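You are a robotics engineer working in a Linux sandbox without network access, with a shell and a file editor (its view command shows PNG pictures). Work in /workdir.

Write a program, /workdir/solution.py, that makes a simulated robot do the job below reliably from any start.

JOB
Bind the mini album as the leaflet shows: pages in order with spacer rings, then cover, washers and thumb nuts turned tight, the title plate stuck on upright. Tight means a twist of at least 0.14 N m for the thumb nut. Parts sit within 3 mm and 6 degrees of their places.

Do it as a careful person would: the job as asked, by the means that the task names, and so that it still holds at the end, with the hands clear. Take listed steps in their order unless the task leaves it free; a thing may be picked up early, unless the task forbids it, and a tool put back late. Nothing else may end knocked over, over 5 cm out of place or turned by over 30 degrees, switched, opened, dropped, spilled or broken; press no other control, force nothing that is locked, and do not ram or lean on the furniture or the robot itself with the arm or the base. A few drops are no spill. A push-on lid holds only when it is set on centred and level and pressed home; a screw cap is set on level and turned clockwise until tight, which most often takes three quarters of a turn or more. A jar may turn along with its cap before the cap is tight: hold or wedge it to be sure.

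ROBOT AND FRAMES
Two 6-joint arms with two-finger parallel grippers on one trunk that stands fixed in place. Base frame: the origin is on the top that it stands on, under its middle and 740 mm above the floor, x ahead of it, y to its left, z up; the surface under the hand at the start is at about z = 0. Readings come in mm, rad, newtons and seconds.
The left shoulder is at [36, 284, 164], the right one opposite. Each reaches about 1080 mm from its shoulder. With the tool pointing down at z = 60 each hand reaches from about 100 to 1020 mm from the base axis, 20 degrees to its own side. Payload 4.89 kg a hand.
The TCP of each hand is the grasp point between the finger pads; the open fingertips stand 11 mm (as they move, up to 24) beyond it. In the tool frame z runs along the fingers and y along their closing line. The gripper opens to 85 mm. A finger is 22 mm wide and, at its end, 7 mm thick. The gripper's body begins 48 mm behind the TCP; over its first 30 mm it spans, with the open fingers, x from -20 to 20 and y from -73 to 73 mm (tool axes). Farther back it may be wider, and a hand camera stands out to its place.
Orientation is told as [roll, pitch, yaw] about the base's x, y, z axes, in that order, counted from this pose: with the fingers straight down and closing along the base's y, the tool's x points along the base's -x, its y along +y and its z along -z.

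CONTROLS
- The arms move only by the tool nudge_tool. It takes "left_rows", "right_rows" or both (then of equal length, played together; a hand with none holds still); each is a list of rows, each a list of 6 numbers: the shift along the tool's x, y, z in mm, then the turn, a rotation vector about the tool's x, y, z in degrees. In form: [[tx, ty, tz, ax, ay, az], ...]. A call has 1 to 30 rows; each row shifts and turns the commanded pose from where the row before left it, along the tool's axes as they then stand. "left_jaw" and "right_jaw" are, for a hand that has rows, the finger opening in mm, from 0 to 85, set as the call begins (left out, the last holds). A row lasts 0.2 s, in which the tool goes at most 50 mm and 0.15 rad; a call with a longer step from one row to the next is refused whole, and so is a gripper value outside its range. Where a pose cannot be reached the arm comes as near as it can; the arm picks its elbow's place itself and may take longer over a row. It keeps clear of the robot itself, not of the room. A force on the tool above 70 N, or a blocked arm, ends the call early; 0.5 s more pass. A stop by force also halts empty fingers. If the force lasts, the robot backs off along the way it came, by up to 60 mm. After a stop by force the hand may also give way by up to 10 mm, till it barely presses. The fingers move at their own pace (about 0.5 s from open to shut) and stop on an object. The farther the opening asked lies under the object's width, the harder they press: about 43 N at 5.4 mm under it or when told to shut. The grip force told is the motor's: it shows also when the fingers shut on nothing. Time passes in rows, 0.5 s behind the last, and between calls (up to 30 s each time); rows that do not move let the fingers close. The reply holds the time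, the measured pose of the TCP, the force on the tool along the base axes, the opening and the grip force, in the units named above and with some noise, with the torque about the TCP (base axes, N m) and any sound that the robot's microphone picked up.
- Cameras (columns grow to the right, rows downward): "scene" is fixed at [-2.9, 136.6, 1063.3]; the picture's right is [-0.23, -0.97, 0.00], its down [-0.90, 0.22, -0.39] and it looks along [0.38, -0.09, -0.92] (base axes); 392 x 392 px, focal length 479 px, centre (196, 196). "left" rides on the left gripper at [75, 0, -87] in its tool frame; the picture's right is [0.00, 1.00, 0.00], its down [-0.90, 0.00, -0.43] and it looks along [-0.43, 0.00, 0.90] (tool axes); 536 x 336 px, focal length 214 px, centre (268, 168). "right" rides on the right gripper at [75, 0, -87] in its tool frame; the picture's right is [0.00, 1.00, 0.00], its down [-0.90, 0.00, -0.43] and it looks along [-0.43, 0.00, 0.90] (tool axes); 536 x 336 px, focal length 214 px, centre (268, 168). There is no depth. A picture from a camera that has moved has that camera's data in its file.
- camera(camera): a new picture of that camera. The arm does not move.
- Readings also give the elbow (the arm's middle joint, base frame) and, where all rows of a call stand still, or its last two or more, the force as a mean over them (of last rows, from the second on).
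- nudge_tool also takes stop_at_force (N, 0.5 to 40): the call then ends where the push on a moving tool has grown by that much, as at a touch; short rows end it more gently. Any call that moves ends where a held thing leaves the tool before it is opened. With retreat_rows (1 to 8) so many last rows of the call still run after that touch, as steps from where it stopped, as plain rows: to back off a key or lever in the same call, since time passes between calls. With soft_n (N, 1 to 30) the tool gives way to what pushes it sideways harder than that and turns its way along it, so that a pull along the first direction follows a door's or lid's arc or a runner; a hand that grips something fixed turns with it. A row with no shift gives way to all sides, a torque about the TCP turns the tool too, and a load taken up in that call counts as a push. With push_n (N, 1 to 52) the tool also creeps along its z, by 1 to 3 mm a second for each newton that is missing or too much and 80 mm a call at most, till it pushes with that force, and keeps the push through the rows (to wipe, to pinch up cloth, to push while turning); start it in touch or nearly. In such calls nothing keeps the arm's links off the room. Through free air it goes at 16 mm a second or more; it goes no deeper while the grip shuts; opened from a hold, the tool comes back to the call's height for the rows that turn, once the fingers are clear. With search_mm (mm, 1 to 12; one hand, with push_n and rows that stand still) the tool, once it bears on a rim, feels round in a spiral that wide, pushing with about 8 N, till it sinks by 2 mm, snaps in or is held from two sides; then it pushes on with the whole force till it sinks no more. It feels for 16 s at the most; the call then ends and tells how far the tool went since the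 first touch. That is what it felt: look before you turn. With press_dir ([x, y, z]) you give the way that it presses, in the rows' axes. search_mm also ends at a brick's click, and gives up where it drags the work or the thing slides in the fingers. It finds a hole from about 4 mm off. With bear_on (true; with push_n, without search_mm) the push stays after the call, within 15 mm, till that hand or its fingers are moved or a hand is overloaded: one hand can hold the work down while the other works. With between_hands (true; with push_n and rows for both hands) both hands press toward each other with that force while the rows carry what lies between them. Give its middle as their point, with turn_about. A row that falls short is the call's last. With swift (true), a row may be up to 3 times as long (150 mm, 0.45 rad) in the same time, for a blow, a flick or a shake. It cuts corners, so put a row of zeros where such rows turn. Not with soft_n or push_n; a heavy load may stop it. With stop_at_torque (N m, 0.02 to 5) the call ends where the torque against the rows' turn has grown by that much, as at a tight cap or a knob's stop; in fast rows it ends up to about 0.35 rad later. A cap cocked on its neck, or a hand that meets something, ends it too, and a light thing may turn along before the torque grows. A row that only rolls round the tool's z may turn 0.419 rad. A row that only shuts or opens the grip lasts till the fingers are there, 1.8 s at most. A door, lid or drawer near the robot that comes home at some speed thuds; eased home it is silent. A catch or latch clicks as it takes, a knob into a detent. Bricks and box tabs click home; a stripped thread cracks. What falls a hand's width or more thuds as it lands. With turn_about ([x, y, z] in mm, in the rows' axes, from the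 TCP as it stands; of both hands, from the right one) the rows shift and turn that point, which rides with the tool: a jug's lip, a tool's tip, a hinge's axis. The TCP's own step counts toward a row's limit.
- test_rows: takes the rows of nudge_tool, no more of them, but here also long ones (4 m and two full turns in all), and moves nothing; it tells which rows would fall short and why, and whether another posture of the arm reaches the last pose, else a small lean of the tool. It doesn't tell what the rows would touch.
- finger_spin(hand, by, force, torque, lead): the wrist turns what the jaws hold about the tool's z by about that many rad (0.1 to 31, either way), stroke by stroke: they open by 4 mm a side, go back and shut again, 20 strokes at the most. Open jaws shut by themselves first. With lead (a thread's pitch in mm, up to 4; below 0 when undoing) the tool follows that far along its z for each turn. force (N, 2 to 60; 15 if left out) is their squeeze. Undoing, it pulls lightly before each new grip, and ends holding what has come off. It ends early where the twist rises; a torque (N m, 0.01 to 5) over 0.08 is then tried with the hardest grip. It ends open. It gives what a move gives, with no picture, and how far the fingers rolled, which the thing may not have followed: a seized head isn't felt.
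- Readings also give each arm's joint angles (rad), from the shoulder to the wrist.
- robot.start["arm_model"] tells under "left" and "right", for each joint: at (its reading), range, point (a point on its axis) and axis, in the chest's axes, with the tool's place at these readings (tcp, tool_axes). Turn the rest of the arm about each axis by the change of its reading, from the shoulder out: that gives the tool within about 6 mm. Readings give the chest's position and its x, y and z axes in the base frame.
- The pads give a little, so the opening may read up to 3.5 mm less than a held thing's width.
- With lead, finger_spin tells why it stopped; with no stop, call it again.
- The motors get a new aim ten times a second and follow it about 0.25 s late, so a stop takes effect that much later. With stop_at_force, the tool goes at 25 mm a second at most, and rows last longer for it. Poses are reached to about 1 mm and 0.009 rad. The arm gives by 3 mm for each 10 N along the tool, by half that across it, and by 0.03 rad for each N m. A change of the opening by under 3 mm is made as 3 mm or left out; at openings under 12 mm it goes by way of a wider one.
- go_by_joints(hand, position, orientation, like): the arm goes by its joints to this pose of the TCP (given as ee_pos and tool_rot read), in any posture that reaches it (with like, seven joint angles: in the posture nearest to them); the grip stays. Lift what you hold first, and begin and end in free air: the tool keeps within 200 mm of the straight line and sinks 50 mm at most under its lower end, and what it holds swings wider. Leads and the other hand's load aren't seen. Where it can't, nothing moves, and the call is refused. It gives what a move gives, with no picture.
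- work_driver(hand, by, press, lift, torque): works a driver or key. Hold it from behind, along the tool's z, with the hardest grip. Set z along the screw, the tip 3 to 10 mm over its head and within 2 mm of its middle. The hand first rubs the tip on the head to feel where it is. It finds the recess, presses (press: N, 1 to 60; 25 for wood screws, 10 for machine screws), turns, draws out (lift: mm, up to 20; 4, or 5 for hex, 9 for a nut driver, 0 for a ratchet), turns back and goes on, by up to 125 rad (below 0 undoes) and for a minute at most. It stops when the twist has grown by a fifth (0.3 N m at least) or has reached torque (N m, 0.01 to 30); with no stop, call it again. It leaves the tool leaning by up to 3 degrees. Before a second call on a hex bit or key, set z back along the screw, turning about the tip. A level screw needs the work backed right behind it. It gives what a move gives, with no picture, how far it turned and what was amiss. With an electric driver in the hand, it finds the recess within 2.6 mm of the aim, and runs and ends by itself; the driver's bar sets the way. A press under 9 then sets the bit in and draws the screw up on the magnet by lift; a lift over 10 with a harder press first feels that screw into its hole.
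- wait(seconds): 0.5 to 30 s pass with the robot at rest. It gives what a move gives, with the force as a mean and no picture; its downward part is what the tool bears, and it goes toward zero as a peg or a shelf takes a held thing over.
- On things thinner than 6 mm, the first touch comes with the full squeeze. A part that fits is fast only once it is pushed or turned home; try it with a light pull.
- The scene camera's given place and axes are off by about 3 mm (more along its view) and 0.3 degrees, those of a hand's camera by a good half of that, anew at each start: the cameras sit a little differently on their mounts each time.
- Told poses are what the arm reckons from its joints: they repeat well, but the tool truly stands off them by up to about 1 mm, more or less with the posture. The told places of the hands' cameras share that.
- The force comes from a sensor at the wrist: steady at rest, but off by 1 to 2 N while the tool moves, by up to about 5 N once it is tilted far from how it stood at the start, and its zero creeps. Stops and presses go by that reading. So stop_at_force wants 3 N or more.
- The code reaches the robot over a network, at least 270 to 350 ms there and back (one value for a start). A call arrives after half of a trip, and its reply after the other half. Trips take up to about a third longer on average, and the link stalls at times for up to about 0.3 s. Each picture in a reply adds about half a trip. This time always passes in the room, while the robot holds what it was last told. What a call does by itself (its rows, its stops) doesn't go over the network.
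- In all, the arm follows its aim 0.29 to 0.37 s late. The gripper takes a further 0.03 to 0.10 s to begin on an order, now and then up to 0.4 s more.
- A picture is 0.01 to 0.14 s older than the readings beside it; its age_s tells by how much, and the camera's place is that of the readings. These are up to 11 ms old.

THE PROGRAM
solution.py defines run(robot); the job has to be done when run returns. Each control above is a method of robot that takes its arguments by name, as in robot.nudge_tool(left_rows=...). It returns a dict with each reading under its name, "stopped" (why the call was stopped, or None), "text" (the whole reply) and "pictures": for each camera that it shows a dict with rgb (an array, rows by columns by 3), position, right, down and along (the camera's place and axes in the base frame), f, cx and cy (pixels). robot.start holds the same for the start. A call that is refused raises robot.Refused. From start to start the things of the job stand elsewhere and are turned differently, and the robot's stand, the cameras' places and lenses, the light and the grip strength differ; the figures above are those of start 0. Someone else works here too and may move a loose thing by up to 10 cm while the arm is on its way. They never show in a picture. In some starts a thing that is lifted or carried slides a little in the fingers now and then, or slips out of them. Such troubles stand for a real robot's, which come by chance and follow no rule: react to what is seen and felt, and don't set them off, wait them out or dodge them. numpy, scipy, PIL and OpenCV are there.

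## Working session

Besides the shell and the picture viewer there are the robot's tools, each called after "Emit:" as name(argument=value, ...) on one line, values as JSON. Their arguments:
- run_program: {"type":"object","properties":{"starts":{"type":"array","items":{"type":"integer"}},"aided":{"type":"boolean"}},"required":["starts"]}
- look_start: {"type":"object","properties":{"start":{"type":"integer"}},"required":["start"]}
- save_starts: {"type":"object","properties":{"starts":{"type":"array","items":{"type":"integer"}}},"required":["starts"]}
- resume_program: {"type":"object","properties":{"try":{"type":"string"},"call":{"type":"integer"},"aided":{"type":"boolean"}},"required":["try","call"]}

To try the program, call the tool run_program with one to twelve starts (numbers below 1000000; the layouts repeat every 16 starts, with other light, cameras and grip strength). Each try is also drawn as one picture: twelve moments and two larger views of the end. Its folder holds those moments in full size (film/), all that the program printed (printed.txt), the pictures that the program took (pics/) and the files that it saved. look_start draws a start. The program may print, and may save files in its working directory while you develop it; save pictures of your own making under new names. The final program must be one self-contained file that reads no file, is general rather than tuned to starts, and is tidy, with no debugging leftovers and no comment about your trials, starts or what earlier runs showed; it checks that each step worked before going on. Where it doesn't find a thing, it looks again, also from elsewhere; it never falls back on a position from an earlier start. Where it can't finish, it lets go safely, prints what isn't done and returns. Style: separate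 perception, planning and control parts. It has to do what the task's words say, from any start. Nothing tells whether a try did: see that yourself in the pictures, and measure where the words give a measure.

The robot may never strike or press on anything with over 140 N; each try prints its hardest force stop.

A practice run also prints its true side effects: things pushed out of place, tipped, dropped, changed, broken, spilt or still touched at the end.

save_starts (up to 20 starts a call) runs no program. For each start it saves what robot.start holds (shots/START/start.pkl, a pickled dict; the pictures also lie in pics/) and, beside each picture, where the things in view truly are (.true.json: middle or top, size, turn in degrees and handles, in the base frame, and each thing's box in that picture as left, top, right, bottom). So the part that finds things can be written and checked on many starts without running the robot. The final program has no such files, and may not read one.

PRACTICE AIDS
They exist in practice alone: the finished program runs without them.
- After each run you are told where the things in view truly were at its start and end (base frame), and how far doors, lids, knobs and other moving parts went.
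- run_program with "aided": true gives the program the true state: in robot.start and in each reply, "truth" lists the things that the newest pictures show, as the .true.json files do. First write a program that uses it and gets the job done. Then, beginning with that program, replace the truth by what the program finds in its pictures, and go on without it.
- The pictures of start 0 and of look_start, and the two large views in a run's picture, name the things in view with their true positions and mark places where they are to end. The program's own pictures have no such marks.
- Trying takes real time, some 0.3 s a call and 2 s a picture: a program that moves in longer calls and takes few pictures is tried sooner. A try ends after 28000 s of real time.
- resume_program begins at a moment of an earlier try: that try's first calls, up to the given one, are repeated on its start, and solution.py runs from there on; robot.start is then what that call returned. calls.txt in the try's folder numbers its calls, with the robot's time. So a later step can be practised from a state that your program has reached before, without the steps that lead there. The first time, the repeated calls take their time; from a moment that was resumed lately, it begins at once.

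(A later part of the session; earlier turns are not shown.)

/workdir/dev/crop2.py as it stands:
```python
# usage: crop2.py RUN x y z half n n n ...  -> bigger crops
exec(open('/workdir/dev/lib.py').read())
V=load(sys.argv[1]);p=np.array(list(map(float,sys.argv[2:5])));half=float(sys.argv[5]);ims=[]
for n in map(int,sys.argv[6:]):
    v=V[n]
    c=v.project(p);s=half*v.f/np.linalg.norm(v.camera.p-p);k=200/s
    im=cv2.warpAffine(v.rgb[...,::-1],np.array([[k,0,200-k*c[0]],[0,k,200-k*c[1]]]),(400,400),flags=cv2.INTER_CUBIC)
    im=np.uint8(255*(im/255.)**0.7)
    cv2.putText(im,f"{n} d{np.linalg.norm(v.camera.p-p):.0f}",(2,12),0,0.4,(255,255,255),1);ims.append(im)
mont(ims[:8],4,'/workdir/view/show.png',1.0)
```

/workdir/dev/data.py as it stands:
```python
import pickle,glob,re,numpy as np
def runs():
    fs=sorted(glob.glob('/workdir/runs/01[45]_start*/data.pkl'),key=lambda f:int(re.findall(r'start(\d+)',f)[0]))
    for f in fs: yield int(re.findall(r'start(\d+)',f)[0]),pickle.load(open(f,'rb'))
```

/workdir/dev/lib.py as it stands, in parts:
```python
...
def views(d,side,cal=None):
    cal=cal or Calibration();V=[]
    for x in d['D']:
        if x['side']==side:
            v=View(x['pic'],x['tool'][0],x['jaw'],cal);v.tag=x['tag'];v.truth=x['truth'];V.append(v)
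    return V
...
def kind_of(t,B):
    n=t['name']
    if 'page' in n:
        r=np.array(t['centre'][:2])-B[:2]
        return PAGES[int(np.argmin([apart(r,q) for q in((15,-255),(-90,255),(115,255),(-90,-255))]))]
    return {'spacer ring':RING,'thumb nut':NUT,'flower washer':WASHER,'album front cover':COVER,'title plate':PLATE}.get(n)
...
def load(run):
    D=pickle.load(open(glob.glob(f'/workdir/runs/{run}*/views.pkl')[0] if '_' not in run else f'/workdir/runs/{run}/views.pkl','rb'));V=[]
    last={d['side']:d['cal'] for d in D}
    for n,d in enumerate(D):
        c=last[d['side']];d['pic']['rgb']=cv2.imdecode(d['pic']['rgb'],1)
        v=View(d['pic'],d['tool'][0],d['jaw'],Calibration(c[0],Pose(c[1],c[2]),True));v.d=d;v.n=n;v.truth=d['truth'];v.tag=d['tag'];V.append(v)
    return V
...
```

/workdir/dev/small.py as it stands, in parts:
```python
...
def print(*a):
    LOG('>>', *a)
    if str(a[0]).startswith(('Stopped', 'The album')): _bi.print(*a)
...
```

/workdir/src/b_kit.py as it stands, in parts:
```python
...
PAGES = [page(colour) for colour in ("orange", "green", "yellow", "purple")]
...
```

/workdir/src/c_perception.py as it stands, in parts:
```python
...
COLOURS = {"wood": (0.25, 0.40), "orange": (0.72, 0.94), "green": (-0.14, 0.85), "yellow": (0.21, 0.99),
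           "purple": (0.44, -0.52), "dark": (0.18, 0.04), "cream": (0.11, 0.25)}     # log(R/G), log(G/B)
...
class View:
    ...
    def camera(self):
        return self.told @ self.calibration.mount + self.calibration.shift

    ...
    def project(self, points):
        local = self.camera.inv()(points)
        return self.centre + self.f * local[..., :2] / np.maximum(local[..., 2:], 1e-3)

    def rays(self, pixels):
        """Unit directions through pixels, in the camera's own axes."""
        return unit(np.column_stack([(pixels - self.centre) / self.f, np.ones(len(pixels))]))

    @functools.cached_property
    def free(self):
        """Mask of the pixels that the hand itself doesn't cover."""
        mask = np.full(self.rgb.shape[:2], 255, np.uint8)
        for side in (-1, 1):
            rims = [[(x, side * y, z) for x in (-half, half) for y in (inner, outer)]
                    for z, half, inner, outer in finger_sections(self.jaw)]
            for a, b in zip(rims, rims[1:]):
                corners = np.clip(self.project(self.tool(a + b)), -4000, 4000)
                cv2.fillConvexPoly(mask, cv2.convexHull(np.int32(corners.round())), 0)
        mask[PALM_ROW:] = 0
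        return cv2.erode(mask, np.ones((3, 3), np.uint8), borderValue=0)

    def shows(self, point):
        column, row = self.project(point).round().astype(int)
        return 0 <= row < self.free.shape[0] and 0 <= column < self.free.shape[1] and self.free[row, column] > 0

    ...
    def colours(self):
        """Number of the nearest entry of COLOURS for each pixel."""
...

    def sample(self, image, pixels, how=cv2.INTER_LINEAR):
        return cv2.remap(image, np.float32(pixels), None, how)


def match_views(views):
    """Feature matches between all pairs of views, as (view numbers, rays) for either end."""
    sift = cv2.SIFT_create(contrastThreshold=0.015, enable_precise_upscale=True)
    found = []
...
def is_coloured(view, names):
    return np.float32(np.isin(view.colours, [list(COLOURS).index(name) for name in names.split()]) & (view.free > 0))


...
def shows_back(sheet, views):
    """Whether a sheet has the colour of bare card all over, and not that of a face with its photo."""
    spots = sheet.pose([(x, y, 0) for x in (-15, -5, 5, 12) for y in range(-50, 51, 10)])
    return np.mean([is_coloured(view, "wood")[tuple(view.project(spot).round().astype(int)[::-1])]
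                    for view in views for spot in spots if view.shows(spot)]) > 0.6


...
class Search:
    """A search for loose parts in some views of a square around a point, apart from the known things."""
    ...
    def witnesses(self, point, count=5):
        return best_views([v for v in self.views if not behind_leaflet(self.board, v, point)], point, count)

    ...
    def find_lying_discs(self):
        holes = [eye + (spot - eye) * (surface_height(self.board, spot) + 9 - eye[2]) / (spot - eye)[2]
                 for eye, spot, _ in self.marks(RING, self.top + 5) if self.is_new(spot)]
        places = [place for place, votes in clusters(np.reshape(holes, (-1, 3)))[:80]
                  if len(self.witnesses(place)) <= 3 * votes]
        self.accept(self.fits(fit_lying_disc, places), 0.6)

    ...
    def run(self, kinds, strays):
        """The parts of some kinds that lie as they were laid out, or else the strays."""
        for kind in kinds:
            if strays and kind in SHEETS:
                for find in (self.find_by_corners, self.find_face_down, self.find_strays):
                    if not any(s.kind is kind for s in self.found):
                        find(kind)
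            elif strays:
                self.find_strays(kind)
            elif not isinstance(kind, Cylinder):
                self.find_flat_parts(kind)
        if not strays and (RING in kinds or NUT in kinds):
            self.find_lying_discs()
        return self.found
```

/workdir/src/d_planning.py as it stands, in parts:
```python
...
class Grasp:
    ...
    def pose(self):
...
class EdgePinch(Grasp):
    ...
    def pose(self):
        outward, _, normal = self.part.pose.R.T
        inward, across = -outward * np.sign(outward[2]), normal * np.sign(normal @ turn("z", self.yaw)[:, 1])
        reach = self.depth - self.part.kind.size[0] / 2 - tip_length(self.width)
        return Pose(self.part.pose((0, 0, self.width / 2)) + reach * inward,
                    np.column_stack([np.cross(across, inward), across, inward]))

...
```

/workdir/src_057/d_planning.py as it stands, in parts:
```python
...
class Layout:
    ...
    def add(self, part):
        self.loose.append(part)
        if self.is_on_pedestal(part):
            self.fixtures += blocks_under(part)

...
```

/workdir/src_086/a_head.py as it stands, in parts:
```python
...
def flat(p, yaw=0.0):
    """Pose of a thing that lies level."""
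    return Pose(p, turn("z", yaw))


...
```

```bash
cd /workdir && cat dev/lib.py; python - <<'E'
exec(open('/workdir/dev/lib.py').read())
V=load('090_start1104')
print(len(V)); print(V[5].truth[:3])
E
OMP_NUM_THREADS=1 python dev/crop2.py 090_start1104 470 340 21 80 1 2 3 4 5 6 7 33
```

```text
import glob,sys,time
sys.path.insert(0,'/workdir/dev')
for f in sorted(glob.glob('/workdir/src/[a-z]_*.py')): exec(compile(open(f).read(),f,'exec'))
from data import *
from mont import mont
np.set_printoptions(suppress=True,linewidth=200,precision=2)
def views(d,side,cal=None):
    cal=cal or Calibration();V=[]
    for x in d['D']:
        if x['side']==side:
            v=View(x['pic'],x['tool'][0],x['jaw'],cal);v.tag=x['tag'];v.truth=x['truth'];V.append(v)
    return V
def iscal(v): return isinstance(v.tag,str) and v.tag[:3] in('cal','ove')
def calviews(s,d,side):
    sh,p,R=pickle.load(open('/workdir/dev/cal.pkl','rb'))[s,side]
    return views(d,side,Calibration(sh,Pose(p,R),True))
def patch(v,pose,hx,hy,res):
    xs=hx-(np.arange(int(2*hx/res))+.5)*res;ys=hy-(np.arange(int(2*hy/res))+.5)*res
    X,Y=np.meshgrid(xs,ys,indexing='ij');uv=v.project(pose(np.stack([X,Y,0*X],-1)))
    return v.sample(v.rgb,uv,cv2.INTER_CUBIC),v.sample(v.free,uv,cv2.INTER_NEAREST)>0

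def kind_of(t,B):
    n=t['name']
    if 'page' in n:
        r=np.array(t['centre'][:2])-B[:2]
        return PAGES[int(np.argmin([apart(r,q) for q in((15,-255),(-90,255),(115,255),(-90,-255))]))]
    return {'spacer ring':RING,'thumb nut':NUT,'flower washer':WASHER,'album front cover':COVER,'title plate':PLATE}.get(n)
def true_pose(t): return flat((*t['centre'][:2],t['foot_top_z'][0]))
def pairs(V):
    return [(a,b) for a,b in zip(V,V[1:]) if a.tag[0]=='c1' and b.tag[0]=='c2']

def load(run):
    D=pickle.load(open(glob.glob(f'/workdir/runs/{run}*/views.pkl')[0] if '_' not in run else f'/workdir/runs/{run}/views.pkl','rb'));V=[]
    last={d['side']:d['cal'] for d in D}
    for n,d in enumerate(D):
        c=last[d['side']];d['pic']['rgb']=cv2.imdecode(d['pic']['rgb'],1)
        v=View(d['pic'],d['tool'][0],d['jaw'],Calibration(c[0],Pose(c[1],c[2]),True));v.d=d;v.n=n;v.truth=d['truth'];v.tag=d['tag'];V.append(v)
    return V
def overlay(v,kind,pose,scale=2,col=(255,0,0),im=None):
    if im is None: im=cv2.resize(v.rgb,None,fx=scale,fy=scale,interpolation=cv2.INTER_CUBIC)[...,::-1].copy()
    for e in kind.edges_seen_from(pose.inv()(v.camera.p)):
        q=(v.project(pose(e['point']))+0.5)*scale-0.5;cv2.circle(im,tuple(int(round(k)) for k in q),1,col,-1)
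    return im
KIND={k.name:k for k in LOOSE_KINDS+[BACK]}
78
[{'name': 'album page', 'centre': [370.0, -170.0, 21.0], 'size': [120.0, 56.0, 11.0], 'yaw': -90.0, 'tilt': 0, 'foot_top_z': [16.0, 27.0]}, {'name': 'spacer ring', 'centre': [471.0, 23.0, 12.0], 'size': [16.0, 16.0, 8.0], 'yaw': -134.0, 'tilt': 0, 'foot_top_z': [8.0, 16.0]}, {'name': 'spacer ring', 'centre': [281.0, 208.0, 12.0], 'size': [16.0, 16.0, 8.0], 'yaw': 68.0, 'tilt': 0, 'foot_top_z': [8.0, 16.0]}]
```

View /workdir/view/show.png

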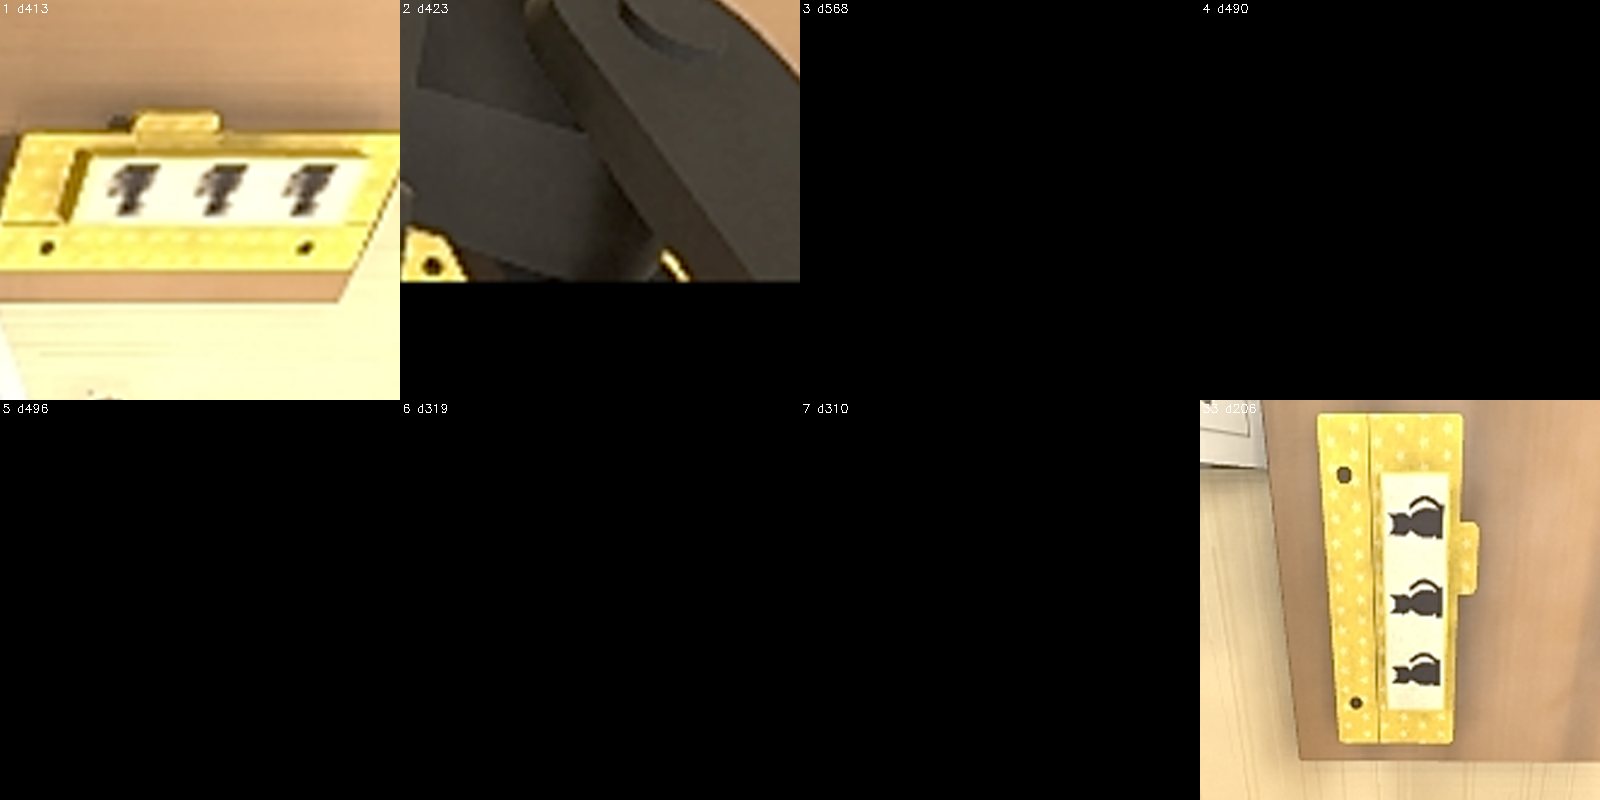

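```bash
cd /workdir && cat > dev/t36.py <<'E'
exec(open('/workdir/dev/lib.py').read())
import os
out=[]
seen=set()
for f in sorted(glob.glob('/workdir/runs/*/views.pkl')):
    run=f.split('/')[-2]; st=run.split('start')[1]
    if st in seen: continue
    try: D=pickle.load(open(f,'rb'))
    except Exception as e: continue
    if len(D)<18 or 'cal' not in D[0] or not any(d['truth'] for d in D[:16]): continue
    try: V=load(run)
    except Exception as e: continue
    if V[0].tag!='look_from' or V[0].d['t']>30: continue
    seen.add(st)
    T={}
    for v in V[:16]:
        for t in v.truth:
            T.setdefault((t['name'],tuple(np.round(np.array(t['centre'][:2])/30))),t)
    cov=[t for t in T.values() if 'front cover' in t['name']]
    if not cov: continue
    B=np.array(cov[0]['centre'])-(115,-255,0)
    for t in T.values():
        if 'page' not in t['name']: continue
        k=kind_of(t,B); pose=flat((*t['centre'][:2],16),t['yaw']+90)
        spots=pose([(x,y,3) for x in (12,24) for y in range(-54,55,6)]+[(x,y,3) for x in(-18,-10,-2,6) for y in (-53,53)])
        for v in V[:16]:
            if v.d['side']!='left': continue
            ok=[s for s in spots if v.shows(s)]
            if len(ok)<20: continue
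            px=v.project(np.array(ok)).round().astype(int)
            c=np.median(v.tone[px[:,1],px[:,0]],axis=0)
            cls=np.bincount(v.colours[px[:,1],px[:,0]],minlength=7)/len(ok)
            out.append((st,k.colour,v.n,np.linalg.norm(v.camera.p-pose.p),c,cls))
pickle.dump(out,open('/workdir/dev/col.pkl','wb'))
print(len(seen),len(out))
E
time OMP_NUM_THREADS=1 python dev/t36.py; python - <<'E'
import pickle,numpy as np
np.set_printoptions(suppress=True,precision=2,linewidth=200)
O=pickle.load(open('/workdir/dev/col.pkl','rb'))
names=["wood","orange","green","yellow","purple","dark","cream"]
for k in ('orange','green','yellow','purple'):
    S=[o for o in O if o[1]==k]; c=np.log(np.array([o[4] for o in S])+12)
    a=c[:,0]-c[:,1]; b=c[:,1]-c[:,2]
    print(k,len(S),'a',np.percentile(a,[0,1,5,50,95,99,100]),'b',np.percentile(b,[0,1,5,50,95,99,100]),'R',np.percentile([o[4][0] for o in S],[0,5,50,95,100]),'G',np.percentile([o[4][1] for o in S],[0,5,50,95,100]))
    bad=[o for o in S if o[5].argmax()!=names.index(k)]
    print('  wrong majority',len(bad))
    for o in bad[:12]: print('    ',o[0],o[2],int(o[3]),o[4],names[o[5].argmax()],o[5].max())
E
```

```text
106 3026
orange 763 a [0.44 0.49 0.56 0.69 0.77 0.8  0.85] b [0.53 0.63 0.71 0.86 0.96 1.01 1.12] R [103.5  130.05 216.5  252.   255.  ] G [ 42.5  55.5 102.  135.  156. ]
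  wrong majority 14
     2 10 368 [251.5 140.   64.5] wood 0.5869565217391305
     25 10 371 [225.5 133.5  67. ] wood 0.6086956521739131
     38 0 473 [222.  128.5  63. ] wood 0.6086956521739131
     38 1 387 [226.5 130.   63. ] wood 0.5652173913043478
     38 10 367 [225.5 135.   73. ] wood 0.9130434782608695
     1073 10 368 [253.  148.5  72.5] wood 0.5434782608695652
     1077 0 442 [248. 143.  76.] wood 0.5217391304347826
     1077 1 389 [251.  143.5  75.5] wood 0.6521739130434783
     1077 6 337 [254. 147.  74.] wood 0.5185185185185185
     1077 10 371 [242.5 147.5  82. ] wood 0.9347826086956522
     1092 10 373 [254. 156.  77.] wood 0.7608695652173914
     1093 10 376 [253.5 145.   70. ] wood 0.6086956521739131
green 771 a [-0.25 -0.21 -0.18 -0.14 -0.09 -0.05 -0.03] b [0.68 0.74 0.76 0.84 0.92 0.96 1.  ] R [ 67.   95.5 126.5 162.  189. ] G [ 73.  109.  147.  186.5 225. ]
  wrong majority 0
yellow 757 a [0.   0.01 0.06 0.2  0.26 0.29 0.33] b [0.54 0.61 0.7  0.89 1.06 1.09 1.11] R [143.  178.5 230.  255.  255. ] G [104.  138.5 187.  236.7 255. ]
  wrong majority 65
     0 13 388 [255. 248. 127.] green 0.5161290322580645
     0 14 335 [255.  236.5  98. ] green 0.6956521739130435
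     2 13 387 [253. 229. 101.] green 0.7741935483870968
     4 13 386 [255. 243. 126.] green 0.41379310344827586
     16 9 392 [255.  253.  127.5] green 0.41304347826086957
     16 13 390 [247.5 225.  118.5] cream 0.43333333333333335
     16 14 336 [246. 215. 102.] wood 0.45652173913043476
     19 9 390 [222.5 207.5  97.5] green 0.3695652173913043
     19 12 347 [253. 236. 104.] green 0.7586206896551724
     19 13 386 [221. 212.  95.] green 0.8275862068965517
     19 14 331 [228.  215.5  97.5] green 0.717391304347826
     23 9 392 [255.  255.  115.5] green 0.43478260869565216
purple 735 a [0.3  0.35 0.38 0.43 0.48 0.52 0.53] b [-0.59 -0.57 -0.55 -0.5  -0.45 -0.43 -0.41] R [ 74.    92.85 118.5  152.15 172.  ] G [ 44.   57.5  73.   93.  109.5]
  wrong majority 0
real	3m0.538s
user	2m39.910s
sys	0m15.688s
```

```bash
cd /workdir && python - <<'E'
import pickle,numpy as np,collections
np.set_printoptions(suppress=True,precision=2,linewidth=200)
O=pickle.load(open('/workdir/dev/col.pkl','rb'))
G=collections.defaultdict(list)
for o in O: G[o[0],o[1]].append(o)
for n in (5,9):
  for k in ('orange','green','yellow','purple'):
    R=[]
    for (st,kk),S in G.items():
        if kk!=k: continue
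        S=sorted(S,key=lambda o:o[3])[:n]; c=np.log(np.array([o[4] for o in S])+12)
        a=c[:,0]-c[:,1]; b=c[:,1]-c[:,2]
        R.append((np.median(a),np.median(b),a.max(),len(S)))
    R=np.array(R); print(n,k,len(R),'med a',np.percentile(R[:,0],[0,5,50,95,100]),'med b',np.percentile(R[:,1],[0,50,100]),'max a',np.percentile(R[:,2],[0,5,50,95,100]),'n',R[:,3].min())
E
```

```text
5 orange 106 med a [0.56 0.62 0.7  0.75 0.79] med b [0.64 0.87 0.97] max a [0.62 0.7  0.75 0.81 0.85] n 5.0
5 green 106 med a [-0.24 -0.17 -0.14 -0.1  -0.04] med b [0.75 0.85 0.94] max a [-0.22 -0.16 -0.12 -0.08 -0.03] n 5.0
5 yellow 106 med a [0.01 0.06 0.18 0.22 0.26] med b [0.61 0.88 1.05] max a [0.13 0.21 0.24 0.29 0.33] n 5.0
5 purple 106 med a [0.31 0.39 0.42 0.48 0.52] med b [-0.58 -0.49 -0.43] max a [0.33 0.4  0.44 0.49 0.53] n 5.0
9 orange 106 med a [0.53 0.59 0.69 0.74 0.78] med b [0.61 0.87 1.  ] max a [0.62 0.7  0.75 0.81 0.85] n 7.0
9 green 106 med a [-0.24 -0.17 -0.14 -0.09 -0.04] med b [0.75 0.84 0.92] max a [-0.22 -0.16 -0.12 -0.08 -0.03] n 7.0
9 yellow 106 med a [0.04 0.08 0.19 0.23 0.27] med b [0.65 0.88 1.01] max a [0.13 0.21 0.24 0.29 0.33] n 7.0
9 purple 106 med a [0.31 0.39 0.43 0.48 0.52] med b [-0.58 -0.5  -0.44] max a [0.33 0.4  0.44 0.49 0.53] n 5.0
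```

```bash
cd /workdir && cp -r src src_090 && python - <<'E'
import sys; sys.path.insert(0,'dev'); from ed import *
sub(V,'''    @functools.cached_property
    def colours(self):
        """Number of the nearest entry of COLOURS for each pixel."""
        red, green, blue = np.moveaxis(np.log(cv2.GaussianBlur(self.tone, None, 0.8) + 12), 2, 0)
        gaps''','''    @functools.cached_property
    def log_tone(self):
        return np.log(cv2.GaussianBlur(self.tone, None, 0.8) + 12)

    @functools.cached_property
    def colours(self):
        """Number of the nearest entry of COLOURS for each pixel."""
        red, green, blue = np.moveaxis(self.log_tone, 2, 0)
        gaps''')
sub(V,'''    def sample(self, image, pixels, how=cv2.INTER_LINEAR):
        return cv2.remap(image, np.float32(pixels), None, how)
''','''    def sample(self, image, pixels, how=cv2.INTER_LINEAR):
        return cv2.remap(image, np.float32(pixels), None, how)

    def values_at(self, image, points):
        """An image's values at those of some points that are in view."""
        return [image[tuple(self.project(point).round().astype(int)[::-1])] for point in points if self.shows(point)]
''')
sub(V,'''    return np.mean([is_coloured(view, "wood")[tuple(view.project(spot).round().astype(int)[::-1])]
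                    for view in views for spot in spots if view.shows(spot)]) > 0.6
''','''    return np.mean([hit for view in views for hit in view.values_at(is_coloured(view, "wood"), spots)]) > 0.6


def page_by_hue(part, views, pages):
    """Which of some pages a sighting is, by the view that shows it reddest: overexposure turns yellow greenish."""
    spots = part.pose([(x, y, part.kind.rise) for x in (12, 24) for y in range(-54, 55, 6)])
    hues = [np.median(-np.diff(tones), axis=0) for view in views
            if len(tones := view.values_at(view.log_tone, spots)) > len(spots) / 2]
    if not hues:
        return part.kind
    return min(pages, key=lambda kind: np.linalg.norm((max(hues, key=first) - COLOURS[kind.colour]) * (1, 0.25)))
''')
sub(V,'''            self.find_lying_discs()
        return self.found''','''            self.find_lying_discs()
        pages = [kind for kind in kinds if kind in PAGES]
        for part in self.found:
            if part.kind in pages:
                part.kind = page_by_hue(part, self.witnesses(part.middle), pages)
        return self.found''')
E
grep -n "^first\|first =" src/*.py; python --version
cat > dev/t37.py <<'E'
exec(open('/workdir/dev/lib.py').read())
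import os
O=pickle.load(open('/workdir/dev/col.pkl','rb')); starts=sorted({o[0] for o in O}); part=int(sys.argv[1])
done=set()
_p=page_by_hue
def page_by_hue(p,v,k):
    r=_p(p,v,k)
    if r is not p.kind: notes.append(f'{p.kind.colour}->{r.colour}')
    return r
for f in sorted(glob.glob('/workdir/runs/*/views.pkl')):
    run=f.split('/')[-2]; st=run.split('start')[1]
    if st in done or st not in starts or starts.index(st)%2!=part: continue
    try: V=load(run)
    except Exception: continue
    if len(V)<18 or V[0].tag!='look_from' or V[0].d['t']>30: continue
    done.add(st)
    T={}
    for v in V[:16]:
        for t in v.truth: T.setdefault((t['name'],tuple(np.round(np.array(t['centre'][:2])/30))),t)
    cov=[t for t in T.values() if 'front cover' in t['name']]
    if not cov: continue
    B=np.array(cov[0]['centre'])-(115,-255,0); B[2]=0
    S=[]
    for v in V:
        if v.tag!='look_from': break
        S.append(v)
    notes=[]
    F=Search(S,flat(B),B,450,[]).run(PAGES,False)
    got=[(p.kind.colour,kind_of(dict(name='page',centre=p.middle),B).colour) for p in F]
    ok=len(got)==4 and all(a==b for a,b in got) and len({a for a,b in got})==4
    if not ok or notes: print(run,'OK' if ok else got,notes,flush=True)
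print('done',len(done))
E
(OMP_NUM_THREADS=1 python dev/t37.py 0 > /tmp/a0.txt 2>&1 & OMP_NUM_THREADS=1 python dev/t37.py 1 > /tmp/a1.txt 2>&1; wait); cat /tmp/a0.txt /tmp/a1.txt
```

```text
src/a_head.py:18:first = operator.itemgetter(0)
Python 3.13.15
Still running in the background as job /tmp/bash_jobs.1000/80633701a4d7 (pid 18479).
```

```bash
cd /workdir && cat /tmp/a0.txt /tmp/a1.txt; cat src/d_planning.py
```

```text
039_start19 OK ['green->yellow']
084_start1093 OK ['green->yellow']
039_start23 OK ['green->yellow']
079_start1086 OK ['green->yellow']


# ======================================================================================
# Planning: free space
# ======================================================================================

TRAVEL_HEIGHT = 122.0       # TCP height at which the fingers and their load clear the posts
JAW_ROOM = 11.0             # how much wider than a part the fingers stand around it
TIP_ROOM = 1.3              # how far the fingertips keep over the floor
JOINT_ROOM = 88.0           # how far the middles of the arm's joints keep from the table, the walls and the leaflet


@dataclass
class Block:
    """An upright obstacle whose footprint is a rectangle with rounded corners."""
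    pose: Pose
    half: tuple
    top: float
    radius: float = 0.0
    margin: float = 5.0         # the room that the hand likes to leave around it
    is_certain: bool = True

    def distance(self, points):
        """How far beside it the nearest of those points stays that don't pass over it."""
        beyond = abs(self.pose.inv()(points[points[:, 2] < self.top + 0.5])[:, :2]) - self.half + self.radius
        gaps = np.linalg.norm(np.maximum(beyond, 0), axis=1) + np.minimum(beyond.max(1), 0) - self.radius
        return gaps.min(initial=np.inf)


def blocks_around(part):
    kind, half = part.kind, np.array(part.kind.size[:2]) / 2
    if part.is_level and kind.boxes:
        return [Block(part.pose @ Pose((x, 0, 0)), (a / 2, b / 2), part.pose.p[2] + height)
                for x, a, b, height in kind.boxes]
    return [Block(flat(part.middle, part.pose.yaw), half, part.heights[1], radius=half[0] * kind.is_round)]


def blocks_under(part):
    """The blocks that a flat part is laid out on: two bars under a long one, else one under its middle."""
    half, top = np.array(part.kind.size[:2]) / 2, part.pose.p[2]
    if half[1] > 50:
        return [Block(part.pose @ Pose((0, y, 0)), (half[0] - 7, 6), top) for y in (-30, 30)]
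    return [Block(part.pose, half - 4, top)]


@functools.lru_cache
def hand_points(jaw):
    """Points on the fingers, the gripper's body, the camera and the wrist, too close together for a post to pass."""
    def grid(x0, x1, y0, y1, z):
        xs, ys = (np.linspace(a, b, math.ceil((b - a) / 5.6) + 1) for a, b in ((x0, x1), (y0, y1)))
        return [(x, side * y, z) for x in xs for y in ys for side in (-1, 1)]

    sections, points = np.array(finger_sections(jaw)[:-1]), []
    for a, b in zip(sections, sections[1:]):
        for z, half, inner, outer in np.linspace(a, b, math.ceil((b[3] - a[3]) / 3.5) + 1):
            points += grid(-half, half, inner, outer, z)
    points += grid(-20, 20, 3, 73, -48) + grid(50, 102, 3, 25, -66)
    points += [(radius * math.cos(a), radius * math.sin(a), z)
               for radius, z in ((45, -78), (66, -190)) for a in np.arange(24) * np.pi / 12]
    return np.unique(points, axis=0)


def lowest_point(pose, jaw):
    return pose(hand_points(jaw))[:, 2].min()


class Layout:
    """What is known of the workplace: the board, what stands around it, and the loose and the bound parts."""

    def __init__(self, board):
        self.board = board
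        back = board @ BACK_ON_BOARD
        self.loose, self.bound = [], [Sighting(BACK, back)]
        self.pedestals = []     # middles of the parts that were found laid out on blocks
        self.doubted = []       # places where a close look didn't bear out a sighting
        self.balked = []        # places where a grasp or a push was tried and the part didn't get bound
        self.fixtures = [Block(board, np.array(BOARD.size[:2]) / 2, BOARD.size[2], margin=3),
                         *(Block(back @ Pose((x * i, y * j, 0)), half, back.p[2] + 5, margin=3)
                           for x, y, *half in JIG_STOPS for i in (-1, 1) for j in (-1, 1)),
                         *(Block(back @ Pose((-BACK.seat_x, y, 0)), (4, 4), STUD_TOP + 4, radius=4)
                           for y in (-POST_Y, POST_Y)),
                         Block(board @ Pose((WALL_X + 200, 0, 0)), (200, 1000), 2000, margin=20)]
        for top in np.arange(10, LEAFLET_HEIGHT + 10, 10):
            depth = WALL_X - LEAFLET_FOOT - LEAFLET_RUN * (top - 10) / LEAFLET_HEIGHT
            self.fixtures.append(Block(board @ Pose((WALL_X - depth / 2, 0, 0)), (depth / 2, LEAFLET_HALF_WIDTH + 3),
                                       top, margin=10))
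        for side in (-1, 1):        # other people's things lie beside the board
            self.fixtures.append(Block(board @ Pose((0, side * 500, 0)), (220, 135), 120, margin=10, is_certain=False))

    def note_pedestals(self):
        """Count the blocks that the flat parts are laid out on among the fixtures."""
        for part in self.loose:
            lift = part.heights[0] - surface_height(self.board, part.middle)
            if part.is_level and not isinstance(part.kind, Cylinder) and abs(lift - PEDESTAL) < 3:
                self.pedestals.append(part.middle)
                self.fixtures += blocks_under(part)

    def is_on_pedestal(self, part):
        return part.is_level and any(np.linalg.norm(part.middle - middle) < 4 for middle in self.pedestals)

    def is_in_the_way(self, part):
        return any(covers(other, part.middle, 10) for other in self.loose + self.bound if other is not part)

    def doubts(self, part):
        return sum(apart(part.middle, place) < 6 for place in self.doubted)

    def balks(self, part):
        return sum(apart(part.middle, place) < 6 for place in self.balked)

    def untried_first(self, options, part):
        """Ways to handle a part, with as many moved to the end as have come to nothing where it lies."""
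        count = self.balks(part) % max(len(options), 1)
        return options[count:] + options[:count]

    def is_plausible(self, part):
        """Whether something known bears a part, and close looks haven't belied it there twice."""
        foot = np.array([(*part.middle[:2], part.heights[0] - 5)])
        is_borne = foot[0, 2] < 0 or any(b.is_certain and b.distance(foot) < part.kind.size[1] / 2
                                         for b in self.obstacles())
        return is_borne and self.doubts(part) < 2

    def obstacles(self, without=None):
        return self.fixtures + [block for part in self.loose + self.bound if part is not without
                                for block in blocks_around(part)]

    def has_room_for_arm(self, side, pose):
        x, y, z = self.board.inv()(arm_joints(side, pose)).T
        slope = math.atan2(LEAFLET_HEIGHT, LEAFLET_RUN)
        off_leaflet = np.hypot(np.maximum(z * math.cos(slope) - (x - LEAFLET_FOOT) * math.sin(slope), 0),
                               np.maximum(abs(y) - LEAFLET_HALF_WIDTH, 0))
        return min(WALL_X - x.max(), y.min() - WALL_Y, z.min(), off_leaflet.min()) > JOINT_ROOM

    @property
    def home(self):
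        return tool((*self.board.p[:2], 170))

    def route(self, start, goal, height=TRAVEL_HEIGHT):
        """Up, across and down again, keeping in front of the leaflet on the way."""
        ends = [pose.at_height(max(pose.p[2], height)) for pose in (start, goal)]
        gates = [pose + self.board.R[:, 0] * min(0, LEAFLET_FOOT - 25 - self.board.inv()(pose.p)[0]) for pose in ends]
        return [ends[0], *gates, ends[1], goal]


def crowding(poses, jaw, blocks):
    """How badly the hand would be hemmed in at some poses; infinite where it would touch something."""
    points, cost = np.concatenate([pose(hand_points(jaw)) for pose in poses]), 0.0
    for block in blocks:
        distance = block.distance(points)
        if distance < 0.7 and block.is_certain:
            return math.inf
        cost += max(0.0, 1 - distance / block.margin) * (10 if block.is_certain else 1)
    return cost


# ======================================================================================
# Planning: where to look from, how to grasp, where to set down
# ======================================================================================

# Views of the workplace: x and y of the target on the board, distance, yaw, lean, roll.
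ALBUM_ORBIT = [(0, 0, 300, 0, 0, 0), (10, 0, 200, -60, 0, 0), (10, 0, 200, -120, 0, 0), (10, 0, 210, 0, -25, 0),
               (10, 0, 200, 0, 0, 20), (10, 0, 200, 0, 15, -20), (10, 0, 200, 60, 0, 0), (10, 0, 200, 120, 0, 0),
               (-20, 250, 310, 90, 15, 0)]
SURVEY = [ALBUM_ORBIT[0], (-170, 0, 300, 0, -25, 0), (-170, -170, 300, -20, -25, 0), (-20, -250, 310, -90, 15, 0),
          (150, -260, 320, -60, 15, 0), *ALBUM_ORBIT[1:-1], (-150, 200, 320, 120, 15, 0), ALBUM_ORBIT[-1],
          (150, 260, 320, 60, 15, 0)]
SECOND_SURVEY = [(x, y, 240, yaw, lean, 0) for x, y, yaw, lean in (
    (100, 130, 0, 0), (110, 300, 45, 10), (220, 290, 80, 10), (-30, 330, 30, -10), (-130, 230, 0, -30),
    (-230, 130, 0, -35), (-90, 80, 0, -10), (-220, -40, 0, -30), (-90, -100, 0, -10), (-200, -200, -20, -25),
    (-60, -300, -45, 0), (110, -300, -60, 10), (220, -290, -80, 10), (100, -130, 0, 0), (90, 0, 0, 0))]
OVERVIEWS = [tool((380, 40, 320)), tool((380, 160, 340)), tool((380, -80, 340)), tool((450, 40, 380), lean=10)]


def look_pose(target, distance, yaw=0.0, lean=0.0, roll=0.0):
    """Tool pose whose camera has a point in the clear part of its picture."""
    R = tool((0, 0, 0), yaw, lean, roll).R
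    return Pose(np.asarray(target) - R @ (CAMERA_ON_TOOL.p + distance * CLEAR_GAZE), R)


def survey_poses(board, views):
    return [look_pose(board((x, y, BOARD.size[2])), *rest) for x, y, *rest in views]


def search_poses(layout, point):
    """Poses with room for the hand from which the surroundings of a point are seen."""
    target = (*point[:2], BOARD.size[2])
    poses = [look_pose(target, 250, yaw, lean) for yaw, lean in
             ((-145, 5), (-70, 10), (-35, -20), (0, 10), (0, -25), (35, -20), (70, 10), (115, 20), (155, 5))]
    return [pose for pose in poses if crowding([pose + (0, 0, -20)], 85, layout.fixtures) < 1]


def album_poses(album, level):
    """Two poses from which the top of the stack is seen from almost straight above."""
    return [tool(album((30, y, max(level + 80, TRAVEL_HEIGHT))), album.yaw) for y in (28, -28)]


def park_pose(side, swing=0.0):
    """An arm's waiting pose, high up; a swing inward takes its shoulder out of the other arm's way."""
    x, y, _ = turn("z", -swing) @ (430, -133, 0)
    sign = 1 if side == "left" else -1
    return tool((60 + x, sign * (420 + y), 600), -sign * swing)


@dataclass(eq=False)
class Grasp:
    """A way to take a part: the tool's yaw and lean, and how far toward the camera the part lies in the fingers."""
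    part: Sighting
    floor: float
    yaw: float
    lean: float = 0.0
    shift: float = 0.0
    miss: tuple = (0, 0, 0)     # how far off its planned pose the tool stood when the fingers closed

    travel_height = TRAVEL_HEIGHT
    leeway = 2.0                # how far the opening may read off the width
    slants = ((0, 0), (-20, 0), (20, 0), (-45, 0))      # leans and rolls that the part may be laid down with

    @property
    def width(self):
        return self.part.kind.grip_width

    @property
    def squeezes(self):
        return self.part.kind.squeezes

    @property
    def opening(self):
        return self.width + JAW_ROOM

    @property
    def is_square(self):
        """Whether the tool stands at right angles to the part's face."""
        return not self.lean and (self.part.is_level or not isinstance(self.part.kind, Cylinder))

    @property
    def frame(self):
        """The part's pose, with a ring or a nut counted as turned with the tool."""
        part = self.part
        if isinstance(part.kind, Cylinder) and self.is_square:
            return part.pose @ flat((0, 0, 0), self.yaw - part.pose.yaw)
        return part.pose

    @property
    def pose(self):
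        kind, frame = self.part.kind, self.frame
        if self.is_square:
            heading = wrap(self.yaw - frame.yaw)
            heading = heading if kind.is_round else math.copysign(90, heading)
            pose = frame @ tool((kind.grip_x, 0, kind.grip_tips + tip_length(self.width)), heading)
        else:
            pose = tool(self.part.middle, self.yaw, self.lean)
        return pose @ Pose((-self.shift, 0, self.too_low(pose @ Pose((-self.shift, 0, 0))) / pose.R[2, 2]))

    def too_low(self, pose):
        return max(0.0, self.floor + TIP_ROOM - lowest_point(pose, self.width))

    def backed_off(self, distance):
        return self.pose @ Pose((0, 0, -distance)) if self.is_square else self.pose + (0, 0, distance)

    @property
    def way_in(self):
        """The poses that need room: those on the way to a leaning part, else only the last."""
        return [self.pose] if self.part.is_level else [self.backed_off(distance) for distance in range(0, 36, 7)]

    @property
    def is_grazing(self):
        """Whether the part is so thin and lies so low that the fingertips have to graze what it lies on."""
        return self.part.kind.grip_tips < 0 and lowest_point(self.pose, self.width) < self.floor + TIP_ROOM + 0.1

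    @property
    def hold(self):
        """The part's pose in the tool's frame."""
        return (self.pose @ Pose(self.miss)).inv() @ self.frame

    @property
    def laying_slant(self):
        """The tool's slant at which the part, when it is let go, comes nearest to falling the right way up."""
        return min(self.slants, key=lambda slant: self.laid_tilt(slant) + abs(sum(slant)) / 10)

    def laid_tilt(self, slant):
        return max(35.0, self.part.kind.tilt(tool((0, 0, 0), 0, *slant) @ self.hold))

    @property
    def suits_album(self):
        """A ring has to sit toward the pads' front edge, which else would meet the page's photo."""
        is_centred = 1 <= self.shift <= 4 if self.part.kind is RING else self.shift == 0
        return is_centred and self.is_square

    def resembles(self, other):
        return (abs(self.yaw - other.yaw) < 30 and abs(self.shift - other.shift) < 12
                and (self.lean, self.width) == (other.lean, other.width))

    def look_poses(self, is_cramped):
        return [self.pose @ Pose((0 if is_cramped else -45, 0, -95)), self.backed_off(35)]


class EdgePinch(Grasp):
    """A pinch at the upper edge of a page or cover that leans steeply, from which it is laid on its back."""
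    is_square = False
    travel_height = TRAVEL_HEIGHT + 50
    slants = ((0, -45), (0, 45))
    squeezes = (20,)
    depth = 13.0

    @property
    def width(self):
        return self.part.kind.rise

    @property
    def pose(self):
        outward, _, normal = self.part.pose.R.T
        inward, across = -outward * np.sign(outward[2]), normal * np.sign(normal @ turn("z", self.yaw)[:, 1])
        reach = self.depth - self.part.kind.size[0] / 2 - tip_length(self.width)
        return Pose(self.part.pose((0, 0, self.width / 2)) + reach * inward,
                    np.column_stack([np.cross(across, inward), across, inward]))

    def backed_off(self, distance):
        return self.pose @ Pose((0, 0, -distance))

    def look_poses(self, is_cramped):
        aside = unit(self.part.pose.R[:, 2] * (1, 1, 0))
        return [tool(self.part.middle + aside * distance + (0, 0, 100), self.yaw) for distance in (60, 30)]


class CrossGrasp(Grasp):
    """A grasp across a sheet that lies on its face, shifted along it: upright to move it, leaning to swing it over."""
    is_square = False
    travel_height = TRAVEL_HEIGHT + 100
    width, leeway = 53.0, 4.5       # a page is wider at its index tab than beside it
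    squeezes = (6, 9, 12)
    swing = 118.0

    @property
    def slants(self):
        return ((self.lean + self.swing * bool(self.lean), 0),)

    @property
    def pose(self):
        part = self.part
        heading = math.copysign(90, wrap(self.yaw - part.pose.yaw + 180))
        R = part.pose.R @ turn("x", 180) @ tool((0, 0, 0), heading, self.lean).R
        pose = Pose(part.pose((1.5, self.shift, 9)), R) @ Pose((11 * bool(self.lean), 0, -tip_length(self.width)))
        return pose + (0, 0, self.too_low(pose))

    def look_poses(self, is_cramped):
        return [look_pose(self.part.middle, distance, self.yaw, lean)
                for distance, lean in ((220, 10 - 20 * is_cramped), (175, max(self.lean, -30)))]


def is_tipped(part, floor):
    """Whether a page that lies on its photo has tipped onto its bound edge, which the fingers then can't get at."""
    return part.kind in PAGES and 145 < part.pose.tilt < 172 and part.rim[:, 2].min() < floor + 4


def cross_grasps(part, floor):
    for yaw in (wrap(part.pose.yaw + 90), wrap(part.pose.yaw - 90)):
        far_end = math.copysign(43, part.pose.R[:, 1] @ turn("z", yaw)[:, 0])
        yield from (CrossGrasp(part, floor, yaw, lean, far_end) for lean in (-55, -42))
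        yield from (CrossGrasp(part, floor, yaw, 0, y) for y in range(-40, 41, 20))


def grasp_options(part):
    """The yaws and leans that a part can be taken with, each with the shifts to try."""
    kind = part.kind
    if not kind.is_round:
        shifts = kind.size[1] * np.array([0, -0.12, 0.12, -0.24, 0.24])
        return [(wrap(part.pose.yaw + side), 0, shifts) for side in (90, -90) if part.pose.tilt < 65]
    dodges = [(-kind.dodge, [8]), (kind.dodge, [-8])]
    if isinstance(kind, Cylinder) and 15 < part.pose.tilt < 165:
        axis = math.degrees(math.atan2(part.pose.R[1, 2], part.pose.R[0, 2]))
        return [(wrap(axis + aside + about), *way) for way in ((0, range(-8, 9, 2)), *dodges)
                for aside in (0, -10, 10, -20, 20) for about in (0, 180)]
    upright = (0, (1.5, 4, -5, 6.5, -8, 8) if kind is RING else (0, -4, 4, -8, 8))
    options = [(yaw, *upright) for yaw in range(-165, 166, 15)]
    if isinstance(kind, Cylinder):      # leaning pads reach low only at one corner
        leans = (-18, 18, 35) if part.pose.tilt > 90 else (-18, 18)
        options += [(yaw, *way) for way in dodges for yaw in range(-165, 166, 15)]
        options += [(yaw, lean, np.copysign((7, 2), lean)) for lean in leans for yaw in range(-150, 151, 30)]
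    return options


def yaw_cost(yaw):
    """The wrist has most freedom at yaw 0, and none is left half a turn from there."""
    return abs(yaw - 1) / 60 if abs(yaw) < 171 else math.inf


def plan_grasps(layout, part):
    """For each yaw and lean that leaves the hand room, the best grasp of a part; the best of all first."""
    blocks, ground = layout.obstacles(without=part), surface_height(layout.board, part.middle)
    floors = [ground] + [part.heights[0]] * int(part.heights[0] > ground + 3)

    def cost(grasp):
        return (crowding(grasp.way_in, grasp.opening, blocks) + yaw_cost(grasp.yaw) + abs(grasp.lean) / 3
                + 0.7 * abs(grasp.shift) + 15 * (not grasp.suits_album) + 20 * abs(grasp.hold.R[1, 2])
                + grasp.laid_tilt(grasp.laying_slant) + 5 * (grasp.floor > ground))

    ranked = []
    for yaw, lean, shifts in grasp_options(part):
        grasps = [Grasp(part, floor, yaw, lean, shift) for floor in floors for shift in shifts]
        ranked.append(min(((cost(g), g) for g in grasps), key=first))
    if part.kind in SHEETS and abs(part.pose.R[2, 0]) > 0.65:
        ranked += [(cost(g), g) for g in (EdgePinch(part, ground, wrap(part.pose.yaw + side)) for side in (90, -90))]
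    if part.kind in SHEETS and part.pose.tilt > 145 and not is_tipped(part, ground):
        ranked += [(cost(g) + g.lean, g) for g in cross_grasps(part, ground)]
    return [grasp for price, grasp in sorted(ranked, key=first) if price < math.inf]


def hook(part, album):
    """The hole by which a sheet hangs on a post, if it does."""
    return next((hole for hole, y in itertools.product(part.holes, (-POST_Y, POST_Y))
                 if apart(hole, album((0, y, 0))) < 4 and hole[2] < STUD_TOP + 2), None)


def plan_sidestep(layout, grasp):
    """Tool poses that take a small part away from the stack beside it, lest it catch under a ledge on its way up."""
    foot = grasp.part.rim * (1, 1, 0) + (0, 0, grasp.part.heights[0] + 3)
    if min(block.distance(foot) for part in layout.bound for block in blocks_around(part)) > 5:
        return []
    solids = [block for block in layout.obstacles() if block.is_certain]
    shifts = [turn("z", heading) @ (9, 0, 2) for heading in range(0, 360, 30)]
    shifts = [shift for shift in shifts if crowding([grasp.pose + shift], grasp.width, solids) < math.inf]
    shifts.sort(key=lambda shift: min(block.distance(foot + shift) for block in solids))
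    return [grasp.pose + shift for shift in shifts[-1:]]


def plan_freeing(layout, grasp, album):
    """Tool poses that lift a part free; one that hangs on a post is levelled first, or it would jam."""
    part, hole = grasp.part, hook(grasp.part, album)
    if not grasp.is_square or (hole is None and part.is_level):
        return [] if part.kind in SHEETS else plan_sidestep(layout, grasp)
    if hole is None:
        return [grasp.backed_off(15)]
    arc = [part.levelling(hole, k / 5) @ grasp.pose for k in range(1, 6)]
    return arc + [arc[-1].at_height(TRAVEL_HEIGHT)]


def on_tiptoe(point, yaw, lean=0.0):
    """Tool pose with the shut fingertips over a point, and their lowest corner at its height."""
    pose = tool(point, yaw, lean) @ Pose((0, 0, -tip_length(0)))
    return pose + (0, 0, point[2] - lowest_point(pose, 0))


def plan_shoves(layout, part):
    """Strokes of the shut fingers, as first and last pose, that push a part to where it lies free; the best first."""
    blocks, ground = layout.obstacles(without=part), surface_height(layout.board, part.middle)
    solids, rim, lowest = [block for block in blocks if block.is_certain], part.rim, max(ground, part.heights[0])

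    def room(points):
        return min(block.distance(points) for block in solids)

    def merit(stages):
        jam = min(room(rim), 0) - min(room(rim + stage) for stage in stages)
        landed = (part.fallen.rim + stages[-1]) * (1, 1, 0) + (0, 0, ground + 1)
        return (min(room(landed.mean(0, keepdims=True) + (0, 0, 24)), 60) - 4 * max(jam, 0) - len(stages)
                - sum(2 * max(15 - block.distance(landed), 0) for block in solids))

    def strokes(heading):
        """The strokes of one way; those with other yaws than the best are for when that is out of reach."""
        ahead, aside, _ = turn("z", heading).T
        behind = part.middle + ahead * (((rim - part.middle) @ ahead).min() - 15)
        behind[2] = lowest + TIP_ROOM
        courses = [np.outer(np.arange(0, length + 1, 12.5), ahead) for length in (25, 50, 75, 100)]
        merits, best = [merit(stages) for stages in courses], []
        for about in range(0, 360, 90):
            dodge = part.kind.dodge * {90: -1, 270: 1}.get(about, 0)
            starts = [on_tiptoe(behind + aside * offset, heading + about, lean)
                      for offset in (0, -9, 9, -12.5, 12.5) for lean in {0, dodge * np.sign(offset)}]
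            best.append(min(((crowding([start + stage for stage in stages], 0, blocks) + apart(start.p, behind) / 3
                              + yaw_cost(start.yaw) - gain, (start, start + stages[-1] + 4 * ahead))
                             for start in starts for stages, gain in zip(courses, merits)), key=first))
        return [(cost + 40 * n, stroke) for n, (cost, stroke) in enumerate(sorted(best, key=first))]

    ways = range(0, 360, 30) if part.kind.is_round else [
        heading for heading in part.pose.yaw + np.arange(4) * 90
        if abs(turn("z", heading)[:, 0] @ part.pose.R[:, 2]) < 0.4]     # across a steep slope it would topple
    ranked = [stroke for heading in ways for stroke in strokes(heading)]
    if is_tipped(part, lowest) and not layout.balks(part):      # a touch on its raised side may rock it flat
        for about in (0, 180):
            pose = on_tiptoe((*part.pose((-13, 0, 0))[:2], lowest + part.kind.size[2] - 1), part.pose.yaw + about)
            ranked.append((crowding([pose], 0, blocks) + yaw_cost(pose.yaw) - 100, (pose, pose)))
    return [stroke for cost, stroke in sorted(ranked, key=first) if cost < math.inf]


def plan_set_downs(layout, grasp):
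    """Tool poses that leave a held part lying: on a free spot of the board, or where it came from."""
    kind, hold = grasp.part.kind, grasp.hold
    if layout.is_on_pedestal(grasp.part) and grasp.suits_album:
        return [grasp.pose]
    blocks, ranked = layout.obstacles(), []
    for yaw in (0,) if kind.is_round else (-90, 0, 90):
        R = tool((0, 0, 0), yaw, *grasp.laying_slant).R
        held = Sighting(kind, Pose(R=R) @ hold)
        lowest = min(lowest_point(Pose(R=R), grasp.width), held.heights[0])
        rim = held.fallen.rim * (1, 1, 0)
        for x, y in itertools.product(range(-110, 111, 20), range(-190, 191, 20)):
            spot = layout.board((x, y, BOARD.size[2] + 1)) - held.middle * (1, 1, 0)
            room = min(block.distance(spot + rim) for block in blocks)
            pose = Pose(spot - (0, 0, lowest), R)
            ranked.append((crowding([pose], grasp.opening, blocks) - min(room, 42) + math.hypot(x + 70, y) / 30
                           + abs(yaw - grasp.yaw) / 60, pose))
    return [pose for cost, pose in sorted(ranked, key=first)[:45] if cost < math.inf] + [grasp.pose]
```

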